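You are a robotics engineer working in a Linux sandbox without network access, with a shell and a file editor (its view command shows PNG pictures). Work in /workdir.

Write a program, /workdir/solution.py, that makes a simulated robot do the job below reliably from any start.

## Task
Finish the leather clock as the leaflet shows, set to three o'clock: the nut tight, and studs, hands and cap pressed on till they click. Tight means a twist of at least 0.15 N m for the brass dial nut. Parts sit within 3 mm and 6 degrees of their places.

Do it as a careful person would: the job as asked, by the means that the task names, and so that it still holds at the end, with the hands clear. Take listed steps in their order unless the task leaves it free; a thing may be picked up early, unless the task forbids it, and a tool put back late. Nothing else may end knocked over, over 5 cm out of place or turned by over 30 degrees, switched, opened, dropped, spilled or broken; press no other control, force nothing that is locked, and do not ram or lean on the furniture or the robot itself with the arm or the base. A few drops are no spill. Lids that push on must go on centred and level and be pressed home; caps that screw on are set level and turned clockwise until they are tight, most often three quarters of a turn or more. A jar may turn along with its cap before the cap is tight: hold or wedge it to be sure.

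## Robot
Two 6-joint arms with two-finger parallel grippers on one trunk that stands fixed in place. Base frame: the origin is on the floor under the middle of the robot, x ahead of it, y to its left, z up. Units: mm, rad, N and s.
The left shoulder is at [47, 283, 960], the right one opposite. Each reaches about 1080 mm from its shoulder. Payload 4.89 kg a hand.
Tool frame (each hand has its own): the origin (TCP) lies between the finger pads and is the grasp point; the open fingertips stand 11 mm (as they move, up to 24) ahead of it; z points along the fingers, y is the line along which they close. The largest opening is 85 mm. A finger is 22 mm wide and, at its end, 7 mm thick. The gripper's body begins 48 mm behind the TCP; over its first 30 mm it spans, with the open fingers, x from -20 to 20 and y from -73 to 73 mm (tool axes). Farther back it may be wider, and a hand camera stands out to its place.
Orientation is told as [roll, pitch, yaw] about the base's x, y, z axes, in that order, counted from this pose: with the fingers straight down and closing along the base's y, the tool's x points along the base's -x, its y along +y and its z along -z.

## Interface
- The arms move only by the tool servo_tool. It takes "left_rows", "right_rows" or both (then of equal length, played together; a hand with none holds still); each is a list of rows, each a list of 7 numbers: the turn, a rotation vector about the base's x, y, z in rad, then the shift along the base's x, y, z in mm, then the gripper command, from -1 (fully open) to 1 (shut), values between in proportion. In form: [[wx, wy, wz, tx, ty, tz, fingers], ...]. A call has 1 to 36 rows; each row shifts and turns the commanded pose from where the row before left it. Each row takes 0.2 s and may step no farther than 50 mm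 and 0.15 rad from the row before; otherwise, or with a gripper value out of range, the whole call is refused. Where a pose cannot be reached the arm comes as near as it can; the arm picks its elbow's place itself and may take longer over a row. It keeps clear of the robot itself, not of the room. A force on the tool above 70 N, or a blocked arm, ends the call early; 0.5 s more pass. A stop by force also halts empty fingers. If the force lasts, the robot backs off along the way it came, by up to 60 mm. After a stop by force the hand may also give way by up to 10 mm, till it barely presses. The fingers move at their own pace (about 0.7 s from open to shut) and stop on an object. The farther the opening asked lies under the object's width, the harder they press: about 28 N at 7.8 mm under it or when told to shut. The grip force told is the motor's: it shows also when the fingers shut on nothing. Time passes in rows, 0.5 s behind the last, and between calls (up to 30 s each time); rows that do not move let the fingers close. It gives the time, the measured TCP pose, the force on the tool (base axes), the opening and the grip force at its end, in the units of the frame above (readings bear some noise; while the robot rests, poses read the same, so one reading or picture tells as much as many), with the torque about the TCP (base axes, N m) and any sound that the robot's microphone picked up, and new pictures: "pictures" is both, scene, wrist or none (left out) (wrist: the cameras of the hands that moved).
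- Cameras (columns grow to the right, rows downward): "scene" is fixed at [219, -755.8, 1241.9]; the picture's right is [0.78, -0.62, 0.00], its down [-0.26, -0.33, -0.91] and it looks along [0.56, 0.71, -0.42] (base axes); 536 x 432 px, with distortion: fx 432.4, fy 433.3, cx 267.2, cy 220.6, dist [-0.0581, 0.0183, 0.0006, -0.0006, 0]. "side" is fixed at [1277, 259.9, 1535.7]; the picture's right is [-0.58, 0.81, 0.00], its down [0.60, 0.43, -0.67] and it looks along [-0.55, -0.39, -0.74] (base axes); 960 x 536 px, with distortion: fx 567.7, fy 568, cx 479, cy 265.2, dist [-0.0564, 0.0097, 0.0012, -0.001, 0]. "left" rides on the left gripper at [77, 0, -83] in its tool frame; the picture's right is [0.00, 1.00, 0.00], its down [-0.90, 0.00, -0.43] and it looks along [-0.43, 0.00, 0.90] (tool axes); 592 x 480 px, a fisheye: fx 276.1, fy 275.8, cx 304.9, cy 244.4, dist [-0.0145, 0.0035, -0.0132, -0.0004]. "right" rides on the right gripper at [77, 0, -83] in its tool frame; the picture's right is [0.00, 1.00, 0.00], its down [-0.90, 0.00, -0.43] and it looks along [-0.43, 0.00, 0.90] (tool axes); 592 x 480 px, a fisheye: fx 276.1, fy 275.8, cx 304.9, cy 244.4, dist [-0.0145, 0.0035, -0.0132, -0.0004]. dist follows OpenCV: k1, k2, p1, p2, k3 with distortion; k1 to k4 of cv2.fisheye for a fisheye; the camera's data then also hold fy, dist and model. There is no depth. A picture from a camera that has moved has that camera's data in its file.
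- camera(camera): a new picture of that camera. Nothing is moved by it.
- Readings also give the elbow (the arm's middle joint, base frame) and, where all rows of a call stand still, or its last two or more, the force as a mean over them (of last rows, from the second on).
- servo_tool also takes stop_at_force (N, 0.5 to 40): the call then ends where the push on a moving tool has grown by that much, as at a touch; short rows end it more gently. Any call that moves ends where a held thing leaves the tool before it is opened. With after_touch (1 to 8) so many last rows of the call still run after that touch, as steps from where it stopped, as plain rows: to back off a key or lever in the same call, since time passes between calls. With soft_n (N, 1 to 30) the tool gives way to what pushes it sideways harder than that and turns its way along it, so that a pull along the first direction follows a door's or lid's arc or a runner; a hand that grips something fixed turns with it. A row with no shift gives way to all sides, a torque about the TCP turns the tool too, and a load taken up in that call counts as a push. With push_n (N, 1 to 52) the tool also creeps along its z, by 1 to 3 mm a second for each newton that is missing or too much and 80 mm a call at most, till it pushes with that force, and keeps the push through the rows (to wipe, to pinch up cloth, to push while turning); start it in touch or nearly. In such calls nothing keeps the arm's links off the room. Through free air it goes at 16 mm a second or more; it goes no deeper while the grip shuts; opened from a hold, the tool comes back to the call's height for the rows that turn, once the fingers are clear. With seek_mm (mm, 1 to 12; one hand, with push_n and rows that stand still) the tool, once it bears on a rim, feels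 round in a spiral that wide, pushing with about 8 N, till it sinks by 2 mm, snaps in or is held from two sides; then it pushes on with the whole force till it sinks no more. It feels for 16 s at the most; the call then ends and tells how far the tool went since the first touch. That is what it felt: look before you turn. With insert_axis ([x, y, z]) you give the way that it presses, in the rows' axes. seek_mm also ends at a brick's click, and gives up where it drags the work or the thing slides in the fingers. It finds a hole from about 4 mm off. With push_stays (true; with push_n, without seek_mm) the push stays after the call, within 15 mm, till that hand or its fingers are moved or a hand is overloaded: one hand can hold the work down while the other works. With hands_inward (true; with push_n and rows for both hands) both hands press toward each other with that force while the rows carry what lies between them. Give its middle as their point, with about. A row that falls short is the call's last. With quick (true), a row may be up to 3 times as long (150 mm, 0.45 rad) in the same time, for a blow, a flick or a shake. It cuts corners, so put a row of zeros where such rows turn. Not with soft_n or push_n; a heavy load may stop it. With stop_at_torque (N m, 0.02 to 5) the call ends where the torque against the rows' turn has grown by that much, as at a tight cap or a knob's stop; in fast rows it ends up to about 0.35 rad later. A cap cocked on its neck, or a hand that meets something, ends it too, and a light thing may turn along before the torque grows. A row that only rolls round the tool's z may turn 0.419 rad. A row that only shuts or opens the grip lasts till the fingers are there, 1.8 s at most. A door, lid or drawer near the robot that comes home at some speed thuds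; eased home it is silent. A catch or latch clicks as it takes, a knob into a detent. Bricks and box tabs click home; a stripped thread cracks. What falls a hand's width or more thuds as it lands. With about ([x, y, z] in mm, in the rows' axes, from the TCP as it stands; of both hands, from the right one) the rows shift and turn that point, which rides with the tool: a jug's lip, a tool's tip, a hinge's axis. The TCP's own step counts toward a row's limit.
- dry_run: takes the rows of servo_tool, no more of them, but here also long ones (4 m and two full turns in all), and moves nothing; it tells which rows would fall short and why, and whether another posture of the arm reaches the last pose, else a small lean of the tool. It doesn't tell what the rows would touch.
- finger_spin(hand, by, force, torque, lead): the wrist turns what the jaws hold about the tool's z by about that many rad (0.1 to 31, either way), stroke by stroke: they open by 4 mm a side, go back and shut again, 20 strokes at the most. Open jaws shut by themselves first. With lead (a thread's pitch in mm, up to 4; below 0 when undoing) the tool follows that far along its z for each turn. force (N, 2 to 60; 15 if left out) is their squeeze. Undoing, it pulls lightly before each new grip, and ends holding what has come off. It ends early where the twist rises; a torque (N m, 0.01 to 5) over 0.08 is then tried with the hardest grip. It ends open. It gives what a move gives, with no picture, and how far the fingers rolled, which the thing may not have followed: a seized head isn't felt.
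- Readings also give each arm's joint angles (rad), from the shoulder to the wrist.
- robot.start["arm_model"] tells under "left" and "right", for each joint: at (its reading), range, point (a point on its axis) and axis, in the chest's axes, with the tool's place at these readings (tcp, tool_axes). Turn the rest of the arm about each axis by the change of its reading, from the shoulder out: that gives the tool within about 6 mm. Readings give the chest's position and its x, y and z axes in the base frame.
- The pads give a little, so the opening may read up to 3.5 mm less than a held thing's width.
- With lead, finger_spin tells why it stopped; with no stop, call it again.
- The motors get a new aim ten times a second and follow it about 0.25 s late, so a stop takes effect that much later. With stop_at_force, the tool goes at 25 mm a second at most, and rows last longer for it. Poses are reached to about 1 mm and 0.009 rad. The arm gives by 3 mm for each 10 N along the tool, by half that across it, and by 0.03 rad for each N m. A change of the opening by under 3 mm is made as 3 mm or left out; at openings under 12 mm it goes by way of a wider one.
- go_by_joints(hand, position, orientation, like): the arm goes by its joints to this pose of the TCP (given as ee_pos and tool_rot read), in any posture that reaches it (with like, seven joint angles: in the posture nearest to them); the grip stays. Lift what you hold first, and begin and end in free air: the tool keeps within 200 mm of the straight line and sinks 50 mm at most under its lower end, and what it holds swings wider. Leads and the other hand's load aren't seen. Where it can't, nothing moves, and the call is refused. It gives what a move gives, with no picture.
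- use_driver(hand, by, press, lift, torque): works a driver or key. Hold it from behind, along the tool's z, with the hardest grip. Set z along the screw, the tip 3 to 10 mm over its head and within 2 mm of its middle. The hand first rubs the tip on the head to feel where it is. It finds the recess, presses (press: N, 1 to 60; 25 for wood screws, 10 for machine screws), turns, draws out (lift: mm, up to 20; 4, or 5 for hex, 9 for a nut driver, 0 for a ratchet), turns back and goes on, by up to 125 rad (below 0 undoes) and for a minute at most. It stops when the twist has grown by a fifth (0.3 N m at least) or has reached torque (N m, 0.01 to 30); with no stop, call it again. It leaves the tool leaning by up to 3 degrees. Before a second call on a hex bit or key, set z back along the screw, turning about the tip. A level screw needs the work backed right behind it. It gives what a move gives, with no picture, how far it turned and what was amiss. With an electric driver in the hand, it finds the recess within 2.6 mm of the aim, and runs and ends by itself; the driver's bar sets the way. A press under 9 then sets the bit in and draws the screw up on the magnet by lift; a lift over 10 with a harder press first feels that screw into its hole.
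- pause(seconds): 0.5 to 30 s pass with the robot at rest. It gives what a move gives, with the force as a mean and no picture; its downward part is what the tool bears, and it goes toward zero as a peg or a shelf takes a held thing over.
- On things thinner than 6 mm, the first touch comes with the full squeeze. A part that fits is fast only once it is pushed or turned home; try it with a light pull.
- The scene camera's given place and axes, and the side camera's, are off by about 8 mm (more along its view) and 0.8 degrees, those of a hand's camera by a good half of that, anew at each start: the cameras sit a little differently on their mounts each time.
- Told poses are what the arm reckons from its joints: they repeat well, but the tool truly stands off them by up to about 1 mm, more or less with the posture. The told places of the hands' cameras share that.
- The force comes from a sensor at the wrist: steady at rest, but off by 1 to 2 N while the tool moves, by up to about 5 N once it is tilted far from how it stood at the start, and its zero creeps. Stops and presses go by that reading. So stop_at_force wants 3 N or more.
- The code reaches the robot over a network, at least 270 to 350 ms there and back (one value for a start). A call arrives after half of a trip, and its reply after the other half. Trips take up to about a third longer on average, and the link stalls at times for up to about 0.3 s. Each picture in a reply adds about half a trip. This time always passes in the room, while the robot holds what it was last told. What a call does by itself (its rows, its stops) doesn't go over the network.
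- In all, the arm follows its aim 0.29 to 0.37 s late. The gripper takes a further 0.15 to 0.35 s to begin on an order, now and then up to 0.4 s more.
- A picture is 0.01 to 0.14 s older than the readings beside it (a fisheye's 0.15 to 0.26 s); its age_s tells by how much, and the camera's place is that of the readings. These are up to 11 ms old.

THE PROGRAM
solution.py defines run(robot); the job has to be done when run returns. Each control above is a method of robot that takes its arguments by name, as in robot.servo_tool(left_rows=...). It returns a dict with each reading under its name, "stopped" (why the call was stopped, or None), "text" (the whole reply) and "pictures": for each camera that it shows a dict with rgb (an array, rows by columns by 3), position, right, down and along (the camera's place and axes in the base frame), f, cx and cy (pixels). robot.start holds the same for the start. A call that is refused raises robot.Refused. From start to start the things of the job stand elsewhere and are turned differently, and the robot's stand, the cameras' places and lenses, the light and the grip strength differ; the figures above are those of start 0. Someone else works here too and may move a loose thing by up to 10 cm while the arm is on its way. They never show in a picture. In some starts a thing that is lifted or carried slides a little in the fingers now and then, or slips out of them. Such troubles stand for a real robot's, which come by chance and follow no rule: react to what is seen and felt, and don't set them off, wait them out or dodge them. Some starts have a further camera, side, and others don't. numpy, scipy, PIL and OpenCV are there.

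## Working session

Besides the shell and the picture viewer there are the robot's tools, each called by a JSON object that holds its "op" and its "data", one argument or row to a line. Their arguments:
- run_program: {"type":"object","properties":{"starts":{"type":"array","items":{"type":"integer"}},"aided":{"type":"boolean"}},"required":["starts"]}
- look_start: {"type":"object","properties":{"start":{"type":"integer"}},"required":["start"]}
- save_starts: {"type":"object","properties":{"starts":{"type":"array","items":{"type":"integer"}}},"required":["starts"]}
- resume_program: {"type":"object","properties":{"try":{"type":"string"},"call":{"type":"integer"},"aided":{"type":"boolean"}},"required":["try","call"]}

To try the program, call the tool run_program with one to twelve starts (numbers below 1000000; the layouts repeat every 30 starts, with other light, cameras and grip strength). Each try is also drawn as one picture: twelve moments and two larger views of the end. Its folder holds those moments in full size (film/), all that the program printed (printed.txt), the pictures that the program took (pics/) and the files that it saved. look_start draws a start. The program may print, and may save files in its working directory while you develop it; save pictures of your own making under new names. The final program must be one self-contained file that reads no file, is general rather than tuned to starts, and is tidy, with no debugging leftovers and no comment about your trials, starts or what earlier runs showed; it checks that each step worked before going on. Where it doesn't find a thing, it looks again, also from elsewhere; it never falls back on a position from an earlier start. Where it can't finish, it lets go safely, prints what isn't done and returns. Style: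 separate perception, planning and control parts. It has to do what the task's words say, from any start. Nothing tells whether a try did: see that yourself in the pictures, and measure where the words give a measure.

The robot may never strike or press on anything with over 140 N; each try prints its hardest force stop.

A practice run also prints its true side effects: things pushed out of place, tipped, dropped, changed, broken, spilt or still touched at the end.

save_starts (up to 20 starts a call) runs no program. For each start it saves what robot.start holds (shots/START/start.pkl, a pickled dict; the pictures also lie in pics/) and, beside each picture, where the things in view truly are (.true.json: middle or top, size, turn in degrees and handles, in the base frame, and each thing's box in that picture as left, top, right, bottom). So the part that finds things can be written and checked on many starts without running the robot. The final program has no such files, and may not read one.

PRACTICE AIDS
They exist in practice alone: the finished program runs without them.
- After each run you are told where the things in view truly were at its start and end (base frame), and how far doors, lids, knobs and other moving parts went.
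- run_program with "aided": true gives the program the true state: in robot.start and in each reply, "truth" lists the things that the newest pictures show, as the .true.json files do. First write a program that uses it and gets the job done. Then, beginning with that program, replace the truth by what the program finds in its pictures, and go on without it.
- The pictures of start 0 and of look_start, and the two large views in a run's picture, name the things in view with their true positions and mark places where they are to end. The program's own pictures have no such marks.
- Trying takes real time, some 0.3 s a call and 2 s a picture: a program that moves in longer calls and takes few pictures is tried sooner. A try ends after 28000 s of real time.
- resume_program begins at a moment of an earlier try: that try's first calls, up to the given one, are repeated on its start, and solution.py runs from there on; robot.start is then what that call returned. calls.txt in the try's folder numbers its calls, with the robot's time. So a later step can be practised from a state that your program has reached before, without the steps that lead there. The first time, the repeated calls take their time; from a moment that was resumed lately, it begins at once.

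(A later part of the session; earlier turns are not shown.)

```bash
cd /workdir; cat src/d_hand.py; cat dev/trace.py; cat dev/build.sh
```

```text
class Mishap(Exception):
    """Something went otherwise than planned; the work can go on after a fresh look."""


class Stuck(Exception):
    """The job can't be finished."""


class Hand:
    """One arm with its gripper and camera."""

    def __init__(self, robot, side):
        self.robot, self.side = robot, side
        self.reading = robot.start
        self.aim = self.told
        self.opening, self.load = 85.0, None
        self.offset = np.zeros(3)
        self.mount, self.tint = Pose(np.zeros(3), np.eye(3)), (0, 0)
        self.clicks, self.stopped = 0, None

    def read(self, name):
        return np.array(self.reading[f"{self.side}_{name}"], float)

    @property
    def told(self):
        return Pose(self.read("ee_pos"), Rotation.from_euler("xyz", self.read("tool_rot")).as_matrix() @ DOWNWARD)

    @property
    def pose(self):
        """The tool's pose, in keeping with where its camera was last told to be."""
        return self.told.shifted(self.offset)

    @property
    def width(self):
        return float(self.read("width"))

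    @property
    def force(self):
        return self.read("mean force" if f"{self.side}_mean force" in self.reading else "force")

    @property
    def points(self):
        """Points on the gripper and on what it holds, in tool axes."""
        return np.vstack([*gripper_points(round(max(self.width, self.opening)))] + ([self.load.points] if self.load else []))[::2]

    def note(self, reply):
        self.reading, self.stopped = reply, reply["stopped"]
        self.clicks += any(word in str(reply.get("heard")) for word in ("snap", "click"))

    def play(self, steps, **options):
        """Sends steps (turn and shift) in as few calls as can be."""
        fingers = float(np.clip(1 - 2 * self.opening / 85, -1, 1))
        rows = [[float(v) for v in step] + [fingers] for step in steps]
        for first in range(0, len(rows), 36):
            self.note(self.robot.servo_tool(**{f"{self.side}_rows": rows[first:first + 36]}, **options))
            if self.stopped:
                self.aim = self.told
                break
        if self.load and self.opening == 0 and self.width < 4:
            raise Mishap(f"the {self.load.shape.name} has slipped out")

    def follow(self, poses, step=45.0, rest=0, **options):
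        """Moves through poses; says whether it got to the end without a stop."""
        steps, before = [], self.force
        for pose in poses:
            pose = pose.shifted(-self.offset)
            move = np.r_[turn_between(self.aim.R, pose.R), pose.p - self.aim.p]
            count = int(max(1, np.ceil(np.linalg.norm(move[:3]) / 0.145), np.ceil(np.linalg.norm(move[3:]) / step)))
            steps += [move / count] * count
            self.aim = pose
        self.play(steps + [np.zeros(6)] * rest, **options)
        told = self.told
        if np.linalg.norm(told.p - self.aim.p) < 1.5:
            self.aim = Pose(self.aim.p + 0.4 * (told.p - self.aim.p), turn(0.3 * turn_between(self.aim.R, told.R)) @ self.aim.R)
        elif not options or np.linalg.norm(self.force - before) < 2:
            self.aim = told
        return not self.stopped

    def settle(self, pose, tolerance=0.4, tries=2):
        """Works off what the arm falls short of a pose."""
        for _ in range(tries):
            error = pose.p - self.pose.p
            if np.linalg.norm(error) < tolerance:
                break
            self.follow([Pose(self.aim.p + self.offset + error, pose.R)], rest=1)

    def rise(self, height, step=45.0):
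        self.follow([self.pose.shifted(height * UP)], step)

    def grip(self, opening):
        self.opening = opening
        self.play([np.zeros(6)])

    def let_go(self, play=4.0):
        self.load = None
        self.grip(min(self.width + 2 * play + 1, 85))

    def spin(self, **options):
        self.load = None
        self.note(self.robot.finger_spin(hand=self.side, **options))
        self.aim, self.opening = self.told, self.width

    def look(self):
        view = View(self.robot.camera(camera=self.side)["pictures"][self.side], self.width, self.mount, self.tint)
        self.offset = view.tool.p - self.told.p
        return view


class Arms:
    """Moves the two hands through free air, one at a time."""
    PARK = {"right": Pose([430, -520, 1010], DOWNWARD), "left": Pose([430, 520, 1010], DOWNWARD)}

    def __init__(self, robot):
        self.hands = {side: Hand(robot, side) for side in SIDES}
        self.parked, self.active = set(), "right"
        self.start_level = min(hand.pose.p[2] for hand in self.hands.values())
        self.keep_above(self.start_level - 90, 1100)

    @property
    def clicks(self):
        return sum(hand.clicks for hand in self.hands.values())

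    def keep_above(self, level, wall):
        """Until the bench is known: a level ceiling, and a slope that begins at some distance."""
        heights = level + np.clip(1.75 * (Relief.XS - wall), 0, 170)
        self.transit = self.viewing = Space(Relief(np.repeat(heights[:, None], len(Relief.YS), 1)))

    def keep_off(self, scene):
        """Ways and viewpoints stay high enough to clear the dial even where it has been moved unseen."""
        bench = scene.bench
        things = np.maximum(scene.obstacles().grown(8).heights + 10, (bench.ground.heights > 0) * (bench.level + 46))
        self.transit = Space(Relief(np.maximum(things, (bench.ground.heights > 0) * (bench.level + CEILING))))
        halo = Relief(things)
        halo.add_flat(scene.dial.centre + 105 * CIRCLE + (SHAFT_HEIGHT + 6) * UP)
        self.viewing = Space(halo)

    def park(self, side):
        if side not in self.parked:
            self.cross(self.hands[side], self.PARK[side], False)
            self.parked.add(side)

    def cross(self, hand, goal, guarded):
        path = route(hand.side, hand.pose, goal, self.transit, hand.points)
        if not hand.follow(path + [goal] * (not guarded), 40 if hand.load else 45):
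            raise Mishap(f"the {hand.side} arm was stopped on its way")
        if guarded and not hand.follow([goal], 5, 1, stop_at_force=10):
            raise Mishap(f"the {hand.side} hand met something")

    def travel(self, side, goal, guarded=True):
        for other in set(SIDES) - {side}:
            self.park(other)
        self.parked.discard(side)
        self.active = side
        self.cross(self.hands[side], goal, guarded)

    def view(self, side, eyes, target, eye_costs=0.0, spin=None):
        """A picture of the target from the best of the eyes, or None if the hand can get to none."""
        hand = self.hands[side]
        pose = viewpoint(side, hand.pose, np.reshape(eyes, (-1, 3)), eye_costs, np.array(target), self.viewing, spin)
        if pose is None:
            return None
        hand.opening = hand.opening if hand.load else 85.0
        self.travel(side, pose, False)
        return hand.look()


# ---- dev trace ----
import time, pickle, traceback, builtins
np.set_printoptions(precision=1, suppress=True, linewidth=200)
_LOG = open('log.txt', 'w'); _S = {'t': 0.0, 'truth': [], 'n': 0, 'calls': 0}; _VIEWS = []; _T0 = time.time()
def log(*a):
    _LOG.write('%5.0f c%d ' % (_S['t'], _S['calls']) + ' '.join(('%.2f' % x if isinstance(x, (float, np.floating)) else str(x)) for x in a) + '\n'); _LOG.flush()
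def print(*a): log('PRINT', *a); builtins.print('%d' % _S['t'], *a)
def wrapm(cls, name, before=None, after=None):
    f = getattr(cls, name)
    def g(self, *a, **k):
        if before: before(self, *a, **k)
        r = f(self, *a, **k)
        if after: after(r, self, *a, **k)
        return r
    setattr(cls, name, g)
_TN = {'round stud': 'round silver stud', 'pyramid stud': 'black pyramid stud', 'hour hand': 'short hour hand', 'rosette': 'leather rosette', 'nut': 'brass dial nut', 'turquoise stud': 'turquoise stud'}
def truth_of(part):
    s = part.shape; c = part.pose.apply((s.points.min(0) + s.points.max(0)) / 2)
    T = [t for t in _S['truth'] if t['name'] == _TN.get(s.name)]
    if not T: return ''
    t = min(T, key=lambda t: np.linalg.norm(t['centre'] - c))
    return 'truth d%s tilt %s' % (np.array(t['centre']) - c, t.get('tilt'))
def dpart(p): return '%s %s tilt %d b%d fill %.2f merit %d' % (p.shape.name, p.middle, np.degrees(p.tilt), np.degrees(bearing(p.pose.R[:, 0 if p.shape.blade or p.tilt < .05 else 2])), p.fill, p.merit)
class _Robot:
    def __init__(s, r): s.r = r; s.start = r.start; s.Refused = r.Refused
    def __getattr__(s, n):
        f = getattr(s.r, n)
        def g(**k):
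            r = f(**k); _S['calls'] += 1; _S['t'] = r.get('time_s', _S['t'])
            if r.get('truth'): _S['truth'] = r['truth']
            if r.get('heard'): log('   heard', r['heard'])
            if r.get('stopped') and 'stop_at_force' not in k: log('   stopped', n, r['stopped'])
            return r
        return g
def _look(v, h):
    v.n = len(_VIEWS)
    _VIEWS.append(dict(n=len(_VIEWS), side=h.side, jpg=cv2.imencode('.webp', v.rgb.astype(np.uint8), [cv2.IMWRITE_WEBP_QUALITY, 95])[1], f=v.focal, c=v.centre, dist=v.dist, told=(v.told.p, v.told.R), width=v.width, mount=(h.mount.p, h.mount.R), tint=h.tint, truth=_S['truth'], t=_S['t']))
wrapm(Hand, 'look', after=_look)
def _known(r, L):
    _S['maps'] = [m[::2, ::2].astype(np.float16) for m in (L.scene.bench.clutter, L.scene.bench.sheets)]
    log('KNOWN', len(L.scene.loose), 'dial', L.scene.dial.centre, np.degrees(L.scene.dial.noon), 'mat', L.scene.bench.pose.p, np.degrees(bearing(L.scene.bench.pose.R[:, 0])), 'edge', L.scene.bench.table_edge, 'real %d' % (time.time() - _T0))
wrapm(Lookout, 'get_to_know', after=_known)
def _added(r, L, views, *a):
    log('  found', len(r), 'v%d' % len(_VIEWS))
    for p in r:
        if len(r) < 6 or p.fill < 0.5: log('     ', dpart(p))
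wrapm(Lookout, 'add_parts', after=_added)
wrapm(Lookout, 'find_dial', after=lambda r, L: log('  find_dial', L.scene.dial.centre, np.degrees(L.scene.dial.noon), 'v%d' % len(_VIEWS)))
_FITS = []
def _pp(p): return (p.shape.name, p.pose.p.copy(), p.pose.R.copy(), p.fill, p.trust)
def _state(L): sc = L.scene; return dict(mat=(sc.bench.pose.p, sc.bench.pose.R), edge=sc.bench.table_edge, dial=(sc.dial.centre, sc.dial.noon), fitted=[(s.name, p.p, p.R) for s, p in sc.dial.fitted], loose=[_pp(p) for p in sc.loose])
def _refit(r, L, part, views, leeway=9.0):
    _FITS.append(dict(state=_state(L), part=_pp(part), fit=_pp(r), views=[v.n for v in views], leeway=leeway))
    if leeway > 5: log('  fit', dpart(r), 'moved %.1f' % np.linalg.norm(r.middle - part.middle), truth_of(r), 'v%d' % len(_VIEWS))
wrapm(Lookout, 'refit', after=_refit)
wrapm(Lookout, 'last_look', after=lambda r, L, h, p, v: log('  last look', r, 'offset', h.offset, 'v%d' % len(_VIEWS)))
wrapm(Clockmaker, 'install', before=lambda m, s: log('SEAT', s.name, 'real %d' % (time.time() - _T0)))
def _mv(m, h, part, mv, views):
    T = mv.taken @ mv.grip
    log('  move', mv.side, 'cost', mv.cost, 'risk', mv.risk, 'el %d' % np.degrees(np.arcsin(min(1, -T.R[2, 2]))), 'lean %d' % np.degrees(np.arccos(np.clip(-mv.grip.R[2, 2], -1, 1))), 'w', mv.width, mv.opening, 'pull' if mv.pull is not None else 'seat' if mv.rest is None else 'rest %s tilt %d' % (mv.rest.p, np.degrees(np.arccos(np.clip(mv.rest.R[2, 2], -1, 1)))), '' if mv.pull is None else mv.pull)
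wrapm(Clockmaker, 'close_in', before=_mv)
wrapm(Clockmaker, 'take', after=lambda r, m, h, p, mv, v: log('  held', h.load.pose.p, 'vs plan', h.load.pose.p - mv.grip.inverse().p, 'w', h.width))
_follow = Hand.follow
def _f(self, poses, step=45.0, rest=0, **o):
    f0 = self.force; r = _follow(self, poses, step, rest, **o)
    e = self.pose.p - poses[-1].p
    if self.stopped or np.linalg.norm(e) > 1.8 or _S.get('v'): log('    follow', o.get('stop_at_force', ''), 'err', e, 'tool', e @ self.pose.R, 'dF', self.force - f0, 'STOP' if self.stopped else '')
    return r
Hand.follow = _f
def _fin(r, m, h, home, seat, start, gap):
    e = h.pose.p - home.p; log('  in at', e, 'tool', (e * [1, 1, 0]) @ home.R, 'gap', gap, 'pecks', _S['n'], 'w', h.width, 'v%d' % len(_VIEWS)); _S['n'] = 0
wrapm(Clockmaker, 'feel_in', after=_fin)
def _ro(g, place): _S['n'] += 1; log('    miss', place)
wrapm(Guess, 'rule_out', before=_ro)
_fh = find_hole
def find_hole(view, guess):
    r = _fh(view, guess); log('  hole', r - guess); return r
_te = turn_error
def turn_error(*a):
    r = _te(*a); log('  turn error', np.degrees(r), 'v%d' % len(_VIEWS)); return r
wrapm(Clockmaker, 'push_on', after=lambda r, m, s, f: log('  pushed', f, 'height', r))
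wrapm(Hand, 'spin', after=lambda r, h, **k: log('  spin', h.pose.p, h.stopped, [l for l in h.reading['text'].split('\n') if 'roll' in l or 'twist' in l][:2]))
_run = run
def run(robot):
    try: _run(_Robot(robot))
    except Exception: log(traceback.format_exc()); builtins.print(traceback.format_exc()[-700:])
    finally:
        pickle.dump(_VIEWS, open('views.pkl', 'wb')); pickle.dump((_FITS, _S.get('maps')), open('fits.pkl', 'wb')); log('END real %d' % (time.time() - _T0))
cd /workdir; cat src/a_geom.py src/b_view.py src/c[1-4]_*.py src/d_hand.py src/e_look.py src/f_task.py > solution.py
[ "$1" = final ] || cat dev/trace.py >> solution.py
python -m pyflakes solution.py 2>/dev/null; python -m py_compile solution.py; wc -l solution.py
```

```bash
cd /workdir; cat src/c4_plan.py
```

```text
HOVER, CEILING, FLOOR_GAP, LEAST_ROOM = 45.0, 80.0, 1.2, 0.12
LOWEST_PITCH, SEAT_LEAN, BLADE_RAISED = np.radians([19, 35, -48])
WRIST_BALL = 62 * np.vstack([np.sin(a) * CIRCLE[::step] - np.cos(a) * UP for a, step in ((0, 48), (0.5, 8), (1, 4), (1.5, 4))])


class Seat:
    """A part's place on the dial. It first meets its hole or shaft `entry` mm above home and slides freely down to `slack`."""

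    def __init__(self, shape, place, entry, slack, turn_from_noon=0.0, press_opening=0.0, label=""):
        self.shape, self.entry, self.slack, self.press_opening = shape, entry, slack, press_opening
        self.pose, self.name = Pose(place, about(2, turn_from_noon)), shape.name + label


def stud_seat(shape, hour):
    return Seat(shape, HOLE_CIRCLE * heading(-hour * HOUR), 8, 1.8, label=f" at {hour} o'clock")


SEATS = ([stud_seat(TURQUOISE, 12)] + [stud_seat(PYRAMID, hour) for hour in (3, 6, 9)]
         + [stud_seat(ROUND, hour) for hour in range(1, 12) if hour % 3]
         + [Seat(ROSETTE, 0 * UP, 16.5, 0, 0, 20), Seat(NUT, 8 * UP, 8.5, 3, 0, 14), Seat(HOUR_HAND, 17.5 * UP, 8.5, 1.5, -3 * HOUR, 8.5),
            Seat(MINUTE_HAND, 26.3 * UP, 8.2, 1.5, 0, 6), Seat(CAP, 34.1 * UP, 5.9, 1)])


def like_turns(shape):
    """The turns about its own axis that leave a part looking the same."""
    count = 1 if shape.blade else 4 if shape.square else 24
    return about(2, np.arange(count) * 2 * np.pi / count)


@lru_cache(None)
def gripper_points(width):
    """Points on the fingers' ends, on their knuckles and on the gripper's body, ever farther apart."""
    shares = np.linspace(0, 1, 40)[:, None, None, None]
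    points = np.vstack([(piece + shares * (piece[:, None] - piece)).reshape(-1, 3) for piece in gripper_pieces(width)])
    zones = np.digitize(fingertip(width) - points[:, 2], (25, 52))
    return [points[zones == zone][np.unique(np.round(points[zones == zone] / spacing), axis=0, return_index=True)[1]]
            for zone, spacing in enumerate((5, 8, 14))]


def placed(p, R, points):
    return np.swapaxes(R.astype(np.float32) @ points.T.astype(np.float32), -1, -2) + p[..., None, :].astype(np.float32)


def gap_over(relief, points):
    return (points[..., 2] - relief.at(points)).min(-1)


def wrist_points(side, p, R, q):
    """Points on the undersides of the three wrist housings."""
    mirror = MIRROR if side == "left" else np.eye(3)
    pitch = (q[:, 1] + q[:, 2] - q[:, 3])[:, None]
    last = p - HAND_LENGTH * R[:, :, 2]
    middle = last - WRIST_LINK * (np.cos(pitch) * heading(q[:, 0]) @ mirror - np.sin(pitch) * UP)
    first = middle - SIDE_STEP * heading(q[:, 0] + np.pi / 2) @ mirror
    return np.concatenate([centre[:, None] + WRIST_BALL for centre in (last, middle, first)], 1)


class Space:
    """The room that is left for the arms."""

    def __init__(self, relief):
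        self.relief = relief
        self.wide = Relief(cv2.dilate(relief.heights, np.ones((15, 15), np.uint8)))
        self.wider = Relief(cv2.dilate(relief.heights, np.ones((31, 31), np.uint8)))

    @cached_property
    def near(self):
        return {margin: self.relief.grown(margin) for margin in (1, 3, 5)}

    def headroom(self, side, p, R, points):
        """How far the tool's points and the wrist stay above things."""
        q, _ = joints_for(side, p, R)
        return np.minimum(gap_over(self.wide, placed(p, R, points)), gap_over(self.wider, wrist_points(side, p, R, q)))

    def costs(self, side, p, R, width, opening):
        """How awkward tool poses are for closing or opening the fingers; infinite where they can't be taken."""
        cost = np.full(len(p), np.inf)
        tips = np.array([(x, y, fingertip(width)) for x in (-11, 11) for y in (-width / 2 - 7, width / 2 + 7)])
        at = np.nonzero((R[:, 2, 2] < -np.sin(LOWEST_PITCH)) & (np.abs(R[:, 2, 1]) < 0.62))[0]
        at = at[gap_over(self.relief, placed(p[at], R[at], tips)) > FLOOR_GAP]
        room = np.min([joints_for(side, p[at] + offset, R[at])[1] for offset in (0, -HOVER * R[at, :, 2], HOVER * UP)], 0)
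        at, room = at[room > LEAST_ROOM], room[room > LEAST_ROOM]
        ends, knuckles, body = gripper_points(round(opening))
        free = self.headroom(side, p[at], R[at], body[::5]) > 2
        at, room = at[free], room[free]
        ends = placed(p[at], R[at], np.vstack([ends, gripper_points(round(width))[0][::2]]))
        gaps = {margin: gap_over(relief, ends) for margin, relief in self.near.items()}
        cost[at] = (ramp(room, 0.6, LEAST_ROOM) + 0.5 * (np.arccos(np.minimum(-R[at, 2, 2], 1)) ** 2 + (R[at, 2, 1] / 0.25) ** 2)
                    + 0.4 * (gaps[5] < FLOOR_GAP) + 1.6 * (gaps[3] < FLOOR_GAP) + 0.5 * ramp(gaps[1], 2.5, FLOOR_GAP))
        cost[at[gaps[1] < FLOOR_GAP]] = np.inf
        at = at[gaps[1] >= FLOOR_GAP]
        knuckles = placed(p[at], R[at], knuckles)
        clear = np.minimum(self.headroom(side, p[at], R[at], body), gap_over(self.near[3], knuckles))
        cost[at] += np.where(clear > 2, 0.5 * ramp(np.minimum(clear, gap_over(self.wide, knuckles)), 8, 2), np.inf)
        return cost


def sight_cost(R):
    """How badly the hand's camera sees what lies before the fingers, for being too low."""
    return np.where(R[..., 2, 0] < -0.5, np.inf, 1.5 * ramp(R[..., 2, 0], 0, -0.5) ** 2)


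class Grips:
    """Ways to hold a part between the pads, as tool poses in the part's own frame."""

    def __init__(self, p, R, widths, costs):
        self.p, self.R, self.widths, self.own_costs = p, R, widths, costs
        self.leans = np.arccos(np.clip(-R[:, 2, 2], -1, 1))
        self.lowest = p[:, 2] + R[:, 2, 2] * fingertip(widths) - 11 * np.abs(R[:, 2, 0])

    def __getitem__(self, index):
        return Pose(self.p[index], self.R[index])

    def only(self, which):
        return Grips(self.p[which], self.R[which], self.widths[which], self.own_costs[which])

    def costs(self, space, side, places, axes, play, lifts=0.0, blind=False):
        """A table of costs, with a row for each pose of the part and a column for each grip. Unless blind, the camera must look down."""
        p = placed(places + np.zeros((len(axes), 3)), axes, self.p) + np.multiply.outer(lifts, UP)
        R = axes[:, None] @ self.R
        table = np.empty(p.shape[:2])
        for width in np.unique(self.widths):
            same = self.widths == width
            table[:, same] = space.costs(side, p[:, same].reshape(-1, 3), R[:, same].reshape(-1, 3, 3),
                                         width, width + 2 * play).reshape(len(axes), -1)
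        return table if blind else table + sight_cost(R)


def single_grip(tool, width):
    return Grips(tool.p[None], tool.R[None], np.array([width]), np.zeros(1))


def pad_depths(p, R, width, points):
    """How far inside the pads' outline points lie, for each tool pose."""
    seen = (points - p[:, None]) @ R
    return np.minimum(11 - np.abs(seen[..., 0]), fingertip(width) - seen[..., 2])


@lru_cache(None)
def true_grips(shape):
    """Grips on opposite walls, which leave the part in a known pose in the hand."""
    leans = np.radians(np.r_[-170:-40:10, -40:41:5, 50:181:10])
    spins = np.radians(np.arange(0, 360, 15)) if shape.blade else [0.0]
    lean, spin, depth, shift = (a.ravel() for a in np.meshgrid(leans, spins, (-0.5, 1, 2, 3.2, 4.5, 6.5), (-8.5, -6, -3, 0, 3, 6, 8.5)))
    width = 2 * shape.radius
    R = about(2, spin) @ about(1, lean) @ DOWNWARD
    p = np.mean(shape.wall) * UP - R[:, :, 0] * shift[:, None] - R[:, :, 2] * (fingertip(width) - depth)[:, None]
    wall = level_grid(np.linspace(-6, 6, 5) * shape.square, [0], 0) + np.linspace(*shape.wall, 9)[:, None] * UP
    hold = np.clip(pad_depths(p, R, width, wall.reshape(-1, 3)), 0, 5).mean(1)
    return Grips(p, R, np.full(len(p), width), 2.5 * ramp(hold, 3.2, 1) ** 2 + np.abs(shift) / 30).only(hold > 1.1)


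def rough_grips(part, space, side, rng):
    """Grips across any two sides of a part as it lies, also by the pads' edges: good enough to carry it to a better place."""
    spin, lean, roll, depth, shift = rng.uniform((0, -0.9, -0.3, -3, -17), (2 * np.pi, 0.9, 0.3, 6, 17), (40000, 5)).T
    R, shape = about(2, spin) @ about(0, roll) @ about(1, lean) @ DOWNWARD, part.shape
    p = part.middle - R[:, :, 0] * shift[:, None] + R[:, :, 2] * (depth - fingertip(0))[:, None]
    likely = np.nonzero(np.isfinite(sight_cost(R)) & (joints_for(side, p, R)[1] > LEAST_ROOM))[0]
    edges = np.array([(x, y, fingertip(0) - back) for x in (-11, 11) for y in (-1, 1) for back in range(0, 36, 4)]) * [1, shape.radius + 5, 1]
    likely = likely[gap_over(space.near[1], placed(p[likely], R[likely], edges)) > 0][:2500]
    R, depth, shift = part.pose.R.T @ R[likely], depth[likely], shift[likely]
    body = (shape.marks[shape.marks[:, 0] <= shape.radius + 0.5] - shape.middle).astype(np.float32)
    x, y, z = (R[:, :, axis].astype(np.float32) @ body.T for axis in range(3))
    inside = np.minimum(11 - np.abs(x + np.float32(shift[:, None])), np.float32(depth[:, None]) - z)
    surely, maybe = (np.array([np.where(inside > margin, out, -99).max(1) for out in (y, -y)]) for margin in (1.2, -1.3))
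    slope, share = (maybe - surely).max(0) / 2.5, (inside > 0).mean(1)
    touches = [ramp(out - most[:, None], -1.2, 0) * (inside > 1.2) + np.float32(1e-9) for out, most in zip((y, -y), surely)]
    one, other = (touch @ body / touch.sum(1, keepdims=True) for touch in touches)
    skew = np.linalg.norm(np.cross(unit(one - other), R[:, :, 1]), axis=1)
    widths = np.clip(2 * np.ceil(maybe.sum(0) / 2 - 0.2), 0, 80)
    p = shape.middle + np.einsum("nij,nj->ni", R, np.c_[-shift, (maybe[0] - maybe[1]) / 2, depth - fingertip(widths)])
    costs = 3 * skew + 4 * slope + 2.5 * ramp(share, 0.65, 0.15) ** 2
    return Grips(p, R, widths, costs).only((share > 0.15) & (slope < 0.7) & (skew < 0.7) & (surely.sum(0) > 7))


class Move:
    """One carry: which hand takes a part how, and where it sets it down (nowhere, if it goes to its seat).

    `cost` counts the whole way to the seat, `risk` the taking alone. With `pull`, the part is only dragged that far."""

    def __init__(self, cost, risk=np.inf, side=None, taken=None, grip=None, width=0.0, play=0.0, rest=None, pull=None):
        self.cost, self.risk, self.side, self.taken, self.grip = cost, risk, side, taken, grip
        self.width, self.opening, self.rest, self.pull = width, width + 2 * play, rest, pull


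def cheapest(moves):
    return min(moves, key=lambda move: move.cost, default=Move(np.inf))


def seat_poses(space, side, seat, dial, grips):
    """For each way round that a part may be seated and each grip: the cost, and how far above home the fingers let it go."""
    gaps = np.maximum(seat.slack, 1.7 - grips.lowest)
    home = dial.pose @ seat.pose
    axes = home.R @ like_turns(seat.shape)
    usable = (grips.leans < (0.05 if seat.shape is NUT else SEAT_LEAN + 0.01)) & (gaps < seat.entry - 3.2)
    table = np.full((len(axes), len(gaps)), np.inf)
    if usable.any():
        table[:, usable] = grips.only(usable).costs(space, side, home.p, axes, 3, gaps[usable] + 2 * (seat.shape is NUT))
    return axes, table + 1.5 * ramp(seat.entry - gaps, 6, 3.2) + 1.5 * grips.leans ** 2, gaps


class Planner:
    """Chooses the next carry of a part toward its seat."""
    PLAY, DETOUR = 4.0, 1.5

    def __init__(self, scene, part, seat, chance=0.0, likely_side=None):
        self.scene, self.part, self.seat, self.shape, self.chance = scene, part, seat, part.shape, chance
        self.space = Space(scene.obstacles(part))
        self.rng = np.random.default_rng()
        self.seating, self.taking = {}, {}
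        self.bother = {side: 0.6 * (likely_side not in (None, side)) for side in SIDES}
        self.open_space = Space(scene.obstacles(part, blade=False)) if self.shape.blade else self.space
        self.spots = self.free_spots()

    def free_spots(self):
        """Bare places on the mat, with room around them."""
        bench, part = self.scene.bench, self.part
        spots = bench.pose.apply(level_grid(np.arange(30, 320, 15), np.arange(-330, 331, 15), 0).reshape(-1, 3))
        bare = np.abs(self.open_space.relief.heights - bench.level) < 0.5
        room = cv2.distanceTransform((self.open_space.relief.heights < bench.level + 0.5).astype(np.uint8), cv2.DIST_L2, 3)
        cells = self.space.relief.cells(spots)
        local = bench.pose.inverse().apply(spots)
        usable = bare[cells] & (room[cells] > self.shape.radius + 18) & ((local[:, 0] > LABEL[1] + 20) | (np.abs(local[:, 1]) > LABEL[3] + 20))
        worth = np.minimum(room[cells], 70) - 0.15 * local[:, 0] - 0.02 * np.linalg.norm(spots - part.middle, axis=1)
        chosen = []
        for spot in spots[usable][np.argsort(-worth[usable])]:
            if len(chosen) < 8 and all(np.linalg.norm(spot - other) > 70 for other in chosen):
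                chosen.append(spot)
        return np.array(chosen)

    def upright_axes(self):
        """The part's axes, turned about its own axis so that y is level where its shape allows."""
        axes = self.part.pose.R
        return frame(axes[:, 2], -UP) if len(like_turns(self.shape)) > 4 and self.part.tilt > 0.03 else axes

    def take(self, side, play):
        """The grips by which a hand can take the part, with the cost of each and the part's axes that go with it."""
        if (side, play) not in self.taking:
            grips, axes = true_grips(self.shape), self.upright_axes() @ like_turns(self.shape)
            table = grips.costs(self.space, side, self.part.pose.p, axes, play) + grips.own_costs + 0.6 * (self.PLAY - play)
            table += self.bother[side] + self.chance * self.rng.random(table.shape)
            usable = np.isfinite(table.min(0))
            self.taking[side, play] = grips.only(usable), table.min(0)[usable], axes[table.argmin(0)[usable]]
        return self.taking[side, play]

    def straight_to_seat(self, side, play):
        grips, costs, axes = self.take(side, play)
        if not len(costs) or np.abs(self.shape.rests - self.part.tilt).min() > 0.03:
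            return Move(np.inf)
        whole = costs + seat_poses(self.open_space, side, self.seat, self.scene.dial, grips)[1].min(0)
        best = whole.argmin()
        return Move(whole[best], costs[best], side, Pose(self.part.pose.p, axes[best]), grips[best], grips.widths[best], play)

    def rest_poses(self, tilt):
        """The part's places and axes as it would rest at the free spots, where that leaves it clear of everything."""
        axes = about(2, np.arange(12) * HOUR) @ about(1, tilt)
        heights = 0.6 - (axes[:, 2] @ self.shape.points.T).min(1)
        places = (self.spots[:, None] - axes @ self.shape.middle * [1, 1, 0] + heights[:, None] * UP).reshape(-1, 3)
        axes = np.tile(axes, (len(self.spots), 1, 1))
        points = placed(places, axes, self.shape.points[::3])
        clear = (gap_over(self.open_space.wide, points) > 0) & (self.scene.bench.beyond_mat(points).max(1) == 0)
        return places[clear], axes[clear]

    def onward_costs(self, places, axes):
        """What it would cost to take the part from each of these poses to its seat."""
        costs = np.full(len(axes), np.inf)
        for side in SIDES:
            if side not in self.seating:
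                grips = true_grips(self.shape)
                grips = grips.only((grips.own_costs < 1.5) & ((np.abs(grips.R[:, 1, 1]) > 0.99) | (self.shape.blade is None)))
                seating = seat_poses(self.open_space, side, self.seat, self.scene.dial, grips)[1].min(0) + grips.own_costs
                self.seating[side] = grips.only(np.isfinite(seating)), seating[np.isfinite(seating)]
            grips, seating = self.seating[side]
            for flip in (0.0, np.pi) if len(seating) and not self.shape.blade else (0.0,) * bool(len(seating)):
                costs = np.minimum(costs, (grips.costs(self.open_space, side, places, axes @ about(2, flip), self.PLAY) + seating).min(1))
        return costs

    def set_down(self, side, play, places, axes, further):
        """The best carry to one of these poses, given what each would cost further on."""
        grips, costs, taken = self.take(side, play)
        keep = np.argsort(further)[:16]
        keep = keep[np.isfinite(further[keep])]
        if not len(costs) or not len(keep):
            return Move(np.inf)
        flips = about(2, np.array([0.0] if self.shape.blade else [0, np.pi]))
        places, axes = np.repeat(places[keep], len(flips), 0), (axes[keep, None] @ flips).reshape(-1, 3, 3)
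        ranked = np.argsort(costs)
        kinds = np.round(grips.R[ranked].reshape(-1, 9)[:, [2, 5, 8]], 2)
        few = np.concatenate([ranked[(kinds == kind).all(1)][:2 if self.shape.blade else 14] for kind in np.unique(kinds, axis=0)])
        tips = places[:, 2:] + axes[:, 2] @ (grips.p + grips.R[:, :, 2] * fingertip(grips.widths)[:, None])[few].T
        drops = np.clip(self.scene.bench.level + 2 - tips + 11 * np.abs(axes[:, 2] @ grips.R[few, :, 0].T), 0, 4)
        table = (0.5 * grips.only(few).costs(self.open_space, side, places, axes, self.PLAY, drops, True) + costs[few] + 0.5 * drops
                 + np.repeat(further[keep], len(flips))[:, None])
        row, column = np.unravel_index(table.argmin(), table.shape)
        best = few[column]
        return Move(table.min(), costs[best], side, Pose(self.part.pose.p, taken[best]), grips[best], grips.widths[best], play,
                    Pose(places[row] + drops[row, column] * UP, axes[row]))

    def by_way_of_rest(self, play):
        """A carry to a pose from which the part can go to its seat; failing that, to one that is nearer upright."""
        if not any(len(self.take(side, play)[1]) for side in SIDES):
            return Move(np.inf)
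        moves = []
        if self.shape.blade and self.part.tilt > 2.2:
            places, axes = self.rest_poses(BLADE_RAISED)
            moves += [self.set_down(side, play, places, axes, self.DETOUR + self.rng.random(len(places))) for side in SIDES]
        for tilt in self.shape.rests:
            places, axes = self.rest_poses(tilt)
            further = self.onward_costs(places, axes) + self.DETOUR + 1.2 * (tilt == 0 and self.shape.pin > 0)
            if tilt < self.part.tilt - 0.3:
                further = np.minimum(further, 9 + tilt)
            moves += [self.set_down(side, play, places, axes, further + self.chance * self.rng.random(len(further))) for side in SIDES]
        return cheapest(moves)

    def put_aside(self, side, grips, costs, play):
        """The best carry to a free spot as the part lies, turned about the vertical at most."""
        few, pose = np.argsort(costs)[:20], self.part.pose
        if not np.isfinite(costs).any() or not len(self.spots):
            return Move(np.inf)
        axes = np.tile(about(2, np.arange(6) * np.pi / 3) @ pose.R, (len(self.spots), 1, 1))
        places = np.repeat(self.spots, 6, 0) - axes @ self.shape.middle * [1, 1, 0] + (2 + pose.p[2] - self.part.points[:, 2].min()) * UP
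        table = 0.3 * grips.only(few).costs(self.open_space, side, places, axes, play, blind=True) + costs[few]
        table[gap_over(self.open_space.wide, placed(places, axes, self.shape.points[::3])) < 0] = np.inf
        row, column = np.unravel_index(table.argmin(), table.shape)
        best = few[column]
        return Move(table.min(), costs[best], side, pose, grips[best], grips.widths[best], play, Pose(places[row], axes[row]))

    def roughly_aside(self, play):
        moves, pose = [], self.part.pose
        for side in SIDES * 6:
            grips = rough_grips(self.part, self.space, side, self.rng)
            own = grips.own_costs + 0.6 * (self.PLAY - play) + self.bother[side] + self.chance * self.rng.random(len(grips.p))
            moves.append(self.put_aside(side, grips, grips.costs(self.space, side, pose.p, pose.R[None], play)[0] + own, play))
            if len(moves) > 1 and cheapest(moves).risk < 2.5:
                break
        return cheapest(moves)

    def drag(self, count=20000):
        """A short pull with shut fingertips on the part's top, toward where it has more room."""
        points, relief = self.part.points, self.open_space.relief
        top = points[points[:, 2] > points[:, 2].max() - 0.6].mean(0)
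        room = cv2.distanceTransform((relief.heights < points[:, 2].min() + 3).astype(np.uint8), cv2.DIST_L2, 5)
        way, length, spin, lean, roll, x, y = self.rng.uniform(
            (0, 8, 0, 0, -0.15, -10, -4), (2 * np.pi, 25, 2 * np.pi, 0.55, 0.15, 10, 4), (count, 7)).T
        pulls = length[:, None] * heading(way)
        on_way = room[relief.cells(self.part.middle + np.linspace(0, 1, 5)[:, None, None] * pulls)]
        usable = (on_way.min(0) > on_way[0] - 1) & (self.part.middle[0] + pulls[:, 0] > self.scene.bench.table_edge + 20)
        R = about(2, spin) @ about(0, roll) @ about(1, -lean) @ DOWNWARD
        x = np.where(lean < 0.1, x, 11 + np.minimum(x / 3, self.shape.radius * np.sin(lean) / 2))
        p = top - np.einsum("nij,nj->ni", R, np.c_[x, y, np.full(count, fingertip(0))])
        R = R @ about(2, np.pi * (np.arange(count) % 2))
        own = sight_cost(R) + np.abs(y) / 4 + 0.3 * np.maximum(x - 10, 0) + 0.05 * length + 0.25 * np.maximum(30 - on_way[-1], 0)
        p, R, pulls, own = (some[usable] for some in (p, R, pulls, own))
        moves = []
        for side in SIDES if len(p) else ():
            costs = sum(self.open_space.costs(side, p + shift, R, 0, 0) for shift in (0, pulls)) / 2 + own + self.bother[side]
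            best = costs.argmin()
            touch = self.part.pose.inverse() @ Pose(p[best], R[best])
            moves.append(Move(costs[best], 0, side, self.part.pose, touch, pull=pulls[best]))
        return cheapest(moves)

    def topple(self):
        """A sideways push with shut fingertips that lays a clock hand from its edge onto its back."""
        axes = self.part.pose.R
        if not self.shape.blade or abs(axes[2, 1]) < 0.8:
            return Move(np.inf)
        way = -unit(axes[:, 2] * [1, 1, 0])
        R = frame(-UP, np.cross(UP, way)) @ about(2, np.array([0, np.pi]))
        p = np.tile(self.part.middle + (self.shape.radius + 0.5 + fingertip(0)) * UP - 15 * way, (2, 1))
        return cheapest([Move(cost, 0, side, self.part.pose, self.part.pose.inverse() @ Pose(p[0], tool_axes), pull=16 * way)
                         for side in SIDES for tool_axes, cost in zip(R, self.space.costs(side, p - 5 * UP, R, 0, 0) + self.bother[side])])

    def onward(self, play):
        best = cheapest([self.straight_to_seat(side, play) for side in SIDES])
        return best if best.cost < 3.3 else cheapest([best, self.by_way_of_rest(play)])

    def next_move(self):
        """The first of these ways that is easy enough, else the least risky: onward, just aside, or a drag."""
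        tried = []
        for way, handicap in ((self.topple, 1.5 * self.chance), (lambda: self.onward(self.PLAY), 0), (lambda: self.onward(self.PLAY / 2), 0),
                              (lambda: self.roughly_aside(self.PLAY), 1), (lambda: self.roughly_aside(self.PLAY / 2), 1), (self.drag, 6)):
            move = way()
            if np.isfinite(move.cost):
                tried.append((move.risk + handicap, len(tried), move))
                if min(tried)[0] < 3.5:
                    break
        return min(tried)[2] if tried else None


def plan_press(scene, seat, likely_side):
    """Which hand presses a part home with its fingertips, astride the shaft if need be, and the tool's last pose on the dial."""
    relief, dial = scene.obstacles(), scene.dial
    relief.heights[relief.cells(dial.centre + level_grid(range(-4, 5), range(-4, 5), 0))] -= SHAFT_HEIGHT * (not seat.shape.pin)
    space = Space(relief)
    spin, lean = (np.radians(a.ravel()) for a in np.meshgrid(np.arange(0, 360, 15), np.arange(-28, 29, 4)))
    R, home = about(2, spin) @ about(1, lean) @ DOWNWARD, dial.pose @ seat.pose
    crown = seat.shape.points[seat.shape.points[:, 0] <= seat.shape.radius] @ home.R.T
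    height = (R[:, :, 2] @ crown.T / R[:, 2:, 2]).max(1)
    p = home.p + height[:, None] * UP - R[:, :, 2] * fingertip(seat.press_opening) + R[:, :, 1] * 3.5 * seat.shape.square
    costs = np.array([space.costs(side, p + 2 * UP, R, seat.press_opening, seat.press_opening) + 12 * lean ** 2
                      + 0.5 * (side != likely_side) + 0.1 * np.abs(joints_for(side, p, R)[0][:, 5]) for side in SIDES])
    side, best = np.unravel_index(costs.argmin(), costs.shape)
    return (SIDES[side], dial.pose.inverse() @ Pose(p[best], R[best])) if np.isfinite(costs.min()) else None


class Guess:
    """Where a hole may lie around its reckoned place, given the places where it was not."""

    def __init__(self, spread, capture):
        self.places, self.capture = level_grid(np.arange(-7, 7.1, 0.25), np.arange(-7, 7.1, 0.25), 0), capture
        self.odds = (1 + (self.places ** 2).sum(-1) / spread ** 2 / 3) ** -2.5

    def likeliest(self):
        return self.places.reshape(-1, 3)[blur(self.odds, 2 * self.capture).argmax()]

    def rule_out(self, place):
        self.odds *= 1 - 0.93 * np.exp(-(np.linalg.norm((self.places - place)[..., :2], axis=-1) / self.capture) ** 4)


def route(side, start, goal, space, points):
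    """Tool poses that lead up, across and to above a goal, with the wrist's joints turning evenly on the way."""
    first, last = (joints_for(side, pose.p, pose.R)[0] for pose in (start, goal))
    count = int(np.ceil(max(np.abs(last - first).max() / 0.12, np.linalg.norm(goal.p - start.p) / 40, 1)))
    shares = np.linspace(0, 1, count + 1)[:, None]
    p, R = start.p + shares * (goal.p - start.p), tool_axes_for(side, first + shares * (last - first))
    inward = (MIRROR @ BASE if side == "left" else BASE) - p
    for _ in range(40):
        p[:, 2] += np.maximum(-space.headroom(side, p, R, points), 0)
        short = joints_for(side, p, R)[0][:, 2] < 0.14
        if not short.any():
            break
        p[short] += 4 * unit(inward[short] * [1, 1, 0])
    return [Pose(*pose) for pose in zip(p, R)]


def viewpoint(side, start, eyes, eye_costs, target, space, spin=None):
    """A tool pose that puts the camera at one of the eyes with the target in good view, or None."""
    turns, nods, rolls = (np.radians(a.ravel()) for a in np.meshgrid(np.arange(0, 360, 15), (-16, -6, 4, 12, 20), (-30, -15, 0, 15, 30)))
    R = frame((target - eyes)[:, None], -heading(turns)) @ (about(1, nods) @ about(0, rolls))
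    p = eyes[:, None] - R @ CAMERA_MOUNT.p
    q, room = joints_for(side, p, R)
    motion = 0.5 * np.abs(q - joints_for(side, start.p, start.R)[0]).max(-1) if spin is None else 3 * np.abs(q[..., 5] - spin)
    cost = (np.reshape(eye_costs, (-1, 1)) + ((nods - 0.15) / 0.3) ** 2 + (rolls / 0.5) ** 2 + motion).ravel()
    order = np.argsort(cost)
    order = order[room.ravel()[order] > 0.15][:4000]
    points = np.vstack(gripper_points(85))[::3]
    for first in range(0, len(order), 200):
        batch = order[first:first + 200]
        free = batch[space.headroom(side, p.reshape(-1, 3)[batch], R.reshape(-1, 3, 3)[batch], points) > 0]
        if len(free):
            return Pose(p.reshape(-1, 3)[free[0]], R.reshape(-1, 3, 3)[free[0]])
    return None
```

```bash
cd /workdir; cat src/e_look.py
```

```text
SURE_FILL = {ROUND: 0.45, PYRAMID: 0.5, CAP: 0.55}


def outward(side):
    return 1 if side == "left" else -1


class Lookout:
    """Takes the pictures that keep the scene up to date."""
    CALIBRATION = ((-130, 0, 0), (-40, 110, 0.3), (-60, -90, -1.3), (-60, 60, 1.3), (-20, -20, 2.6), (-100, 70, -2.4), (-90, -50, 0.6))

    def __init__(self, arms):
        self.arms, self.scene, self.rng = arms, None, np.random.default_rng()
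        self.mistakes, self.troubled = [], False

    def first_sight(self, side):
        for x, y in ((720, 60), (720, -80), (780, 200), (640, 30), (800, 0), (680, 300)):
            eyes = np.array([x, outward(side) * y, self.arms.start_level]) + np.array([[40], [70], [100], [140]]) * UP
            view = self.arms.view(side, eyes, eyes[0] + [40, 0, -300], np.arange(4), 0)
            ring = view and (find_hole_ring(view) or find_hole_ring(view, 0.3) or find_hole_ring(view, 0.18))
            if ring:
                return ring[0], [view]
        raise Stuck("the dial is nowhere to be seen")

    def calibrate(self, side):
        """Looks at the dial's holes from all round till they tell how the hand's camera sits."""
        for _ in range(3):
            centre, views = self.first_sight(side)
            self.arms.keep_above(centre[2] + SHAFT_HEIGHT + 15, centre[0] + 170)
            for count, (ahead, aside, spin) in enumerate(self.CALIBRATION, 1):
                away = unit((centre - BASE * [1, -outward(side), 1]) * [1, 1, 0])
                view = self.arms.view(side, centre + ahead * away - aside * outward(side) * np.cross(UP, away) + 185 * UP, centre, spin=spin)
                ring = view and find_hole_ring(view)
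                if ring:
                    centre = np.r_[ring[0][:2], centre[2]]
                    views.append(view)
                found = calibrate(views) if count > 4 and len(views) > 5 else None
                if found:
                    return views, found[1]
        raise Stuck("the dial's holes can't be made out")

    def sweep(self, side, mat, rows, scatter=0.0):
        views = []
        for count, u in enumerate(rows):
            for v in np.array([25, 160, 295, 430])[::-1 if count % 2 else 1] * outward(side):
                spot = mat.apply([u, v, 0]) + scatter * self.rng.normal(size=3) * [1, 1, 0]
                eyes = spot + np.array([(0, 0, 230), (-25, 0, 230), (-50, 0, 230), (-50, 0, 270), (-90, 0, 270)])
                views.append(self.arms.view(side, eyes, spot, np.arange(5), 2.6))
        return [view for view in views if view]

    def get_to_know(self):
        """Calibrates both cameras, then finds the mat, the dial and the parts."""
        seen = {side: self.calibrate(side) for side in SIDES}
        level = np.mean([centre[2] for _, centre in seen.values()])
        for side, (views, centre) in seen.items():
            hand = self.arms.hands[side]
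            hand.mount, centre = calibrate(views, level) or calibrate(views)
            for view in views:
                view.set_mount(hand.mount)
            hand.tint = mat_tint(views[-2:], centre)
            for view in views:
                view.tint = hand.tint
        first = [view for views, _ in seen.values() for view in views]
        mat = find_mat(first, level - DIAL_HEIGHT) or Pose(centre - [175, 0, DIAL_HEIGHT], np.eye(3))
        self.arms.keep_above(level + SHAFT_HEIGHT + 15, mat.p[0] + MAT_DEPTH + 40)
        for scatter in (0, 20, 30):
            views = [view for side in SIDES[::-1] for view in self.sweep(side, mat, (70, 210, 345), scatter)]
            found = find_mat(views + first, mat.p[2])
            if found:
                break
        else:
            raise Stuck("the mat can't be made out")
        bench = Bench(found, views)
        bench.clutter, bench.sheets = map_clutter(views, bench, [], 90)
        self.scene = Scene(bench, Dial(np.r_[centre[:2], level], 0))
        self.arms.keep_off(self.scene)
        self.find_dial()
        self.add_parts(views, {shape: shape.count for shape in SHAPES})
        bench.clutter, bench.sheets = map_clutter(views, bench, self.scene.loose, 24)
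        self.redraw()

    def redraw(self):
        self.scene.redraw()
        self.arms.keep_off(self.scene)

    def around(self, side, place, count, height=150.0, radius=70.0, earlier=()):
        """Pictures of a place from sides that differ from each other and from those of earlier ones."""
        patch, views = place + level_grid((-9, 0, 9), (-9, 0, 9), 0), []
        eyes = (place + radius * CIRCLE[::4, None] + (height + np.array([0, 25, 55]))[:, None] * UP).reshape(-1, 3)
        costs = np.array([6 * self.scene.screen.hides(patch, eye).mean() for eye in eyes]) + (eyes[:, 2] - place[2] - height) / 30
        for _ in range(count):
            stale = sum(5 * ramp(np.linalg.norm((eyes - view.pose.p)[:, :2], axis=1), 1.7 * radius, 0.3 * radius) for view in [*earlier, *views])
            views += filter(None, [self.arms.view(side, eyes, place, costs + stale)])
        return views

    def find_dial(self):
        """Finds the dial anew, wherever it has got to and however it is turned."""
        dial, side, views = self.scene.dial, self.arms.active, []
        for count in range(12):
            new = self.around(side, dial.centre, 1, 215 + 70 * (count % 4 == 3), 70, views)
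            centre = find_face(new[0], dial.centre, 150) if new else None
            if centre is None:
                continue
            views = views + new if np.linalg.norm(centre - dial.centre) < 5 else []
            dial.centre = centre
            noon = find_noon(views, dial, self.scene.bench) if views else None
            if noon is not None:
                dial.noon = noon
                dial.noon = true_noon(views, dial)
                return self.redraw()
        raise Stuck("the dial is nowhere to be seen")

    def check_dial(self, hand):
        """The hand's picture if it shows the dial about where it was; otherwise the dial is looked for, and None."""
        dial, view = self.scene.dial, hand.look()
        centre = find_face(view, dial.centre, 12)
        if centre is None or np.linalg.norm(centre - dial.centre) > 3.5:
            self.find_dial()
            return None
        dial.centre = centre
        dial.noon = true_noon([view], dial)
        return view

    def add_parts(self, views, wanted, margin=70.0):
        scene = self.scene
        found = find_parts(wanted, views, scene, scene.loose + scene.dial.parts + self.mistakes, margin)
        scene.loose += found
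        return found

    def search(self, shape, near, thoroughness):
        """Looks for a missing part: around where it last was, else over the whole bench."""
        scene = self.scene
        if near is not None:
            side = self.arms.active
            views = self.around(side, np.r_[near[:2], scene.bench.level], 3, 220, 80)
            if any(part.fill > 0.5 for part in self.add_parts(views, {shape: 1}, 200)):
                return
        self.mistakes = self.mistakes if thoroughness % 3 < 2 else []
        self.find_dial()
        views = [view for side in SIDES for view in self.sweep(side, scene.bench.pose, (30, 190, 345), 20)]
        present = [part.shape for part in scene.loose + scene.dial.parts]
        self.add_parts(views, {kind: max(kind.count - present.count(kind), kind is shape) for kind in SHAPES}, 100 + 50 * thoroughness)

    def refit(self, part, views, leeway=9.0):
        """A new fit near a part's old place; a clock hand is also tried end for end."""
        shape, scene = part.shape, self.scene
        place = np.r_[part.middle[:2], max(part.points[:, 2].min(), scene.bench.table) + 8]
        fits = [Fitter(shape, place, views, scene, scene.others(part), leeway).fit(expected=part)]
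        if shape.blade:
            fits.append(Fitter(shape, other_end(part, scene), views, scene, scene.others(part), leeway).fit())
        return max(fits, key=lambda fit: fit.score)

    def inspect(self, side, part):
        """Measures a part's pose, and its neighbours', from close by; None if it isn't there."""
        views = self.around(side, part.middle, 3)
        fit = self.refit(part, views) if views else None
        among_clutter = fit and self.scene.bench.beyond_mat(fit.middle) > 8
        if fit is None or fit.merit < 6 or fit.fill < (SURE_FILL.get(part.shape, 0.65) if among_clutter else 0.2):
            return None
        part.pose, part.fill = fit.pose, fit.fill
        for other in self.scene.loose:
            if other is not part and np.linalg.norm(other.points - part.middle, axis=1).min() < 40:
                fit = self.refit(other, views, 4.0)
                if fit.fill > 0.5 and not overlap(fit, part):
                    other.pose = fit.pose
        return views

    def last_look(self, hand, part, views):
        """How far from its reckoned place a part shows to a hand that is about to take it."""
        view, others, middle = hand.look(), self.scene.others(part), part.middle
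        fitters = [Fitter(part.shape, middle, some, self.scene, others, 3.0) for some in ([view], views + [view])]
        alone, jointly = (fitter.refine(middle, part.pose.R, (0.9, 0.9, 0, 0, 0, 0), 7) for fitter in fitters)
        unmoved, in_sight = (score[0] for score in fitters[0].scores(middle[None], part.pose.R[None]))
        shift = np.linalg.norm(alone.middle - middle)
        if in_sight > 20 and (alone.fill < 0.35 * part.fill or shift > 2.5 and unmoved < 0.6 * alone.score):
            raise Mishap(f"the {part.shape.name} is no longer where it was")
        return jointly.middle + 0.6 * ramp(shift, 2.4, 1.2) * (alone.middle - jointly.middle) - middle
```

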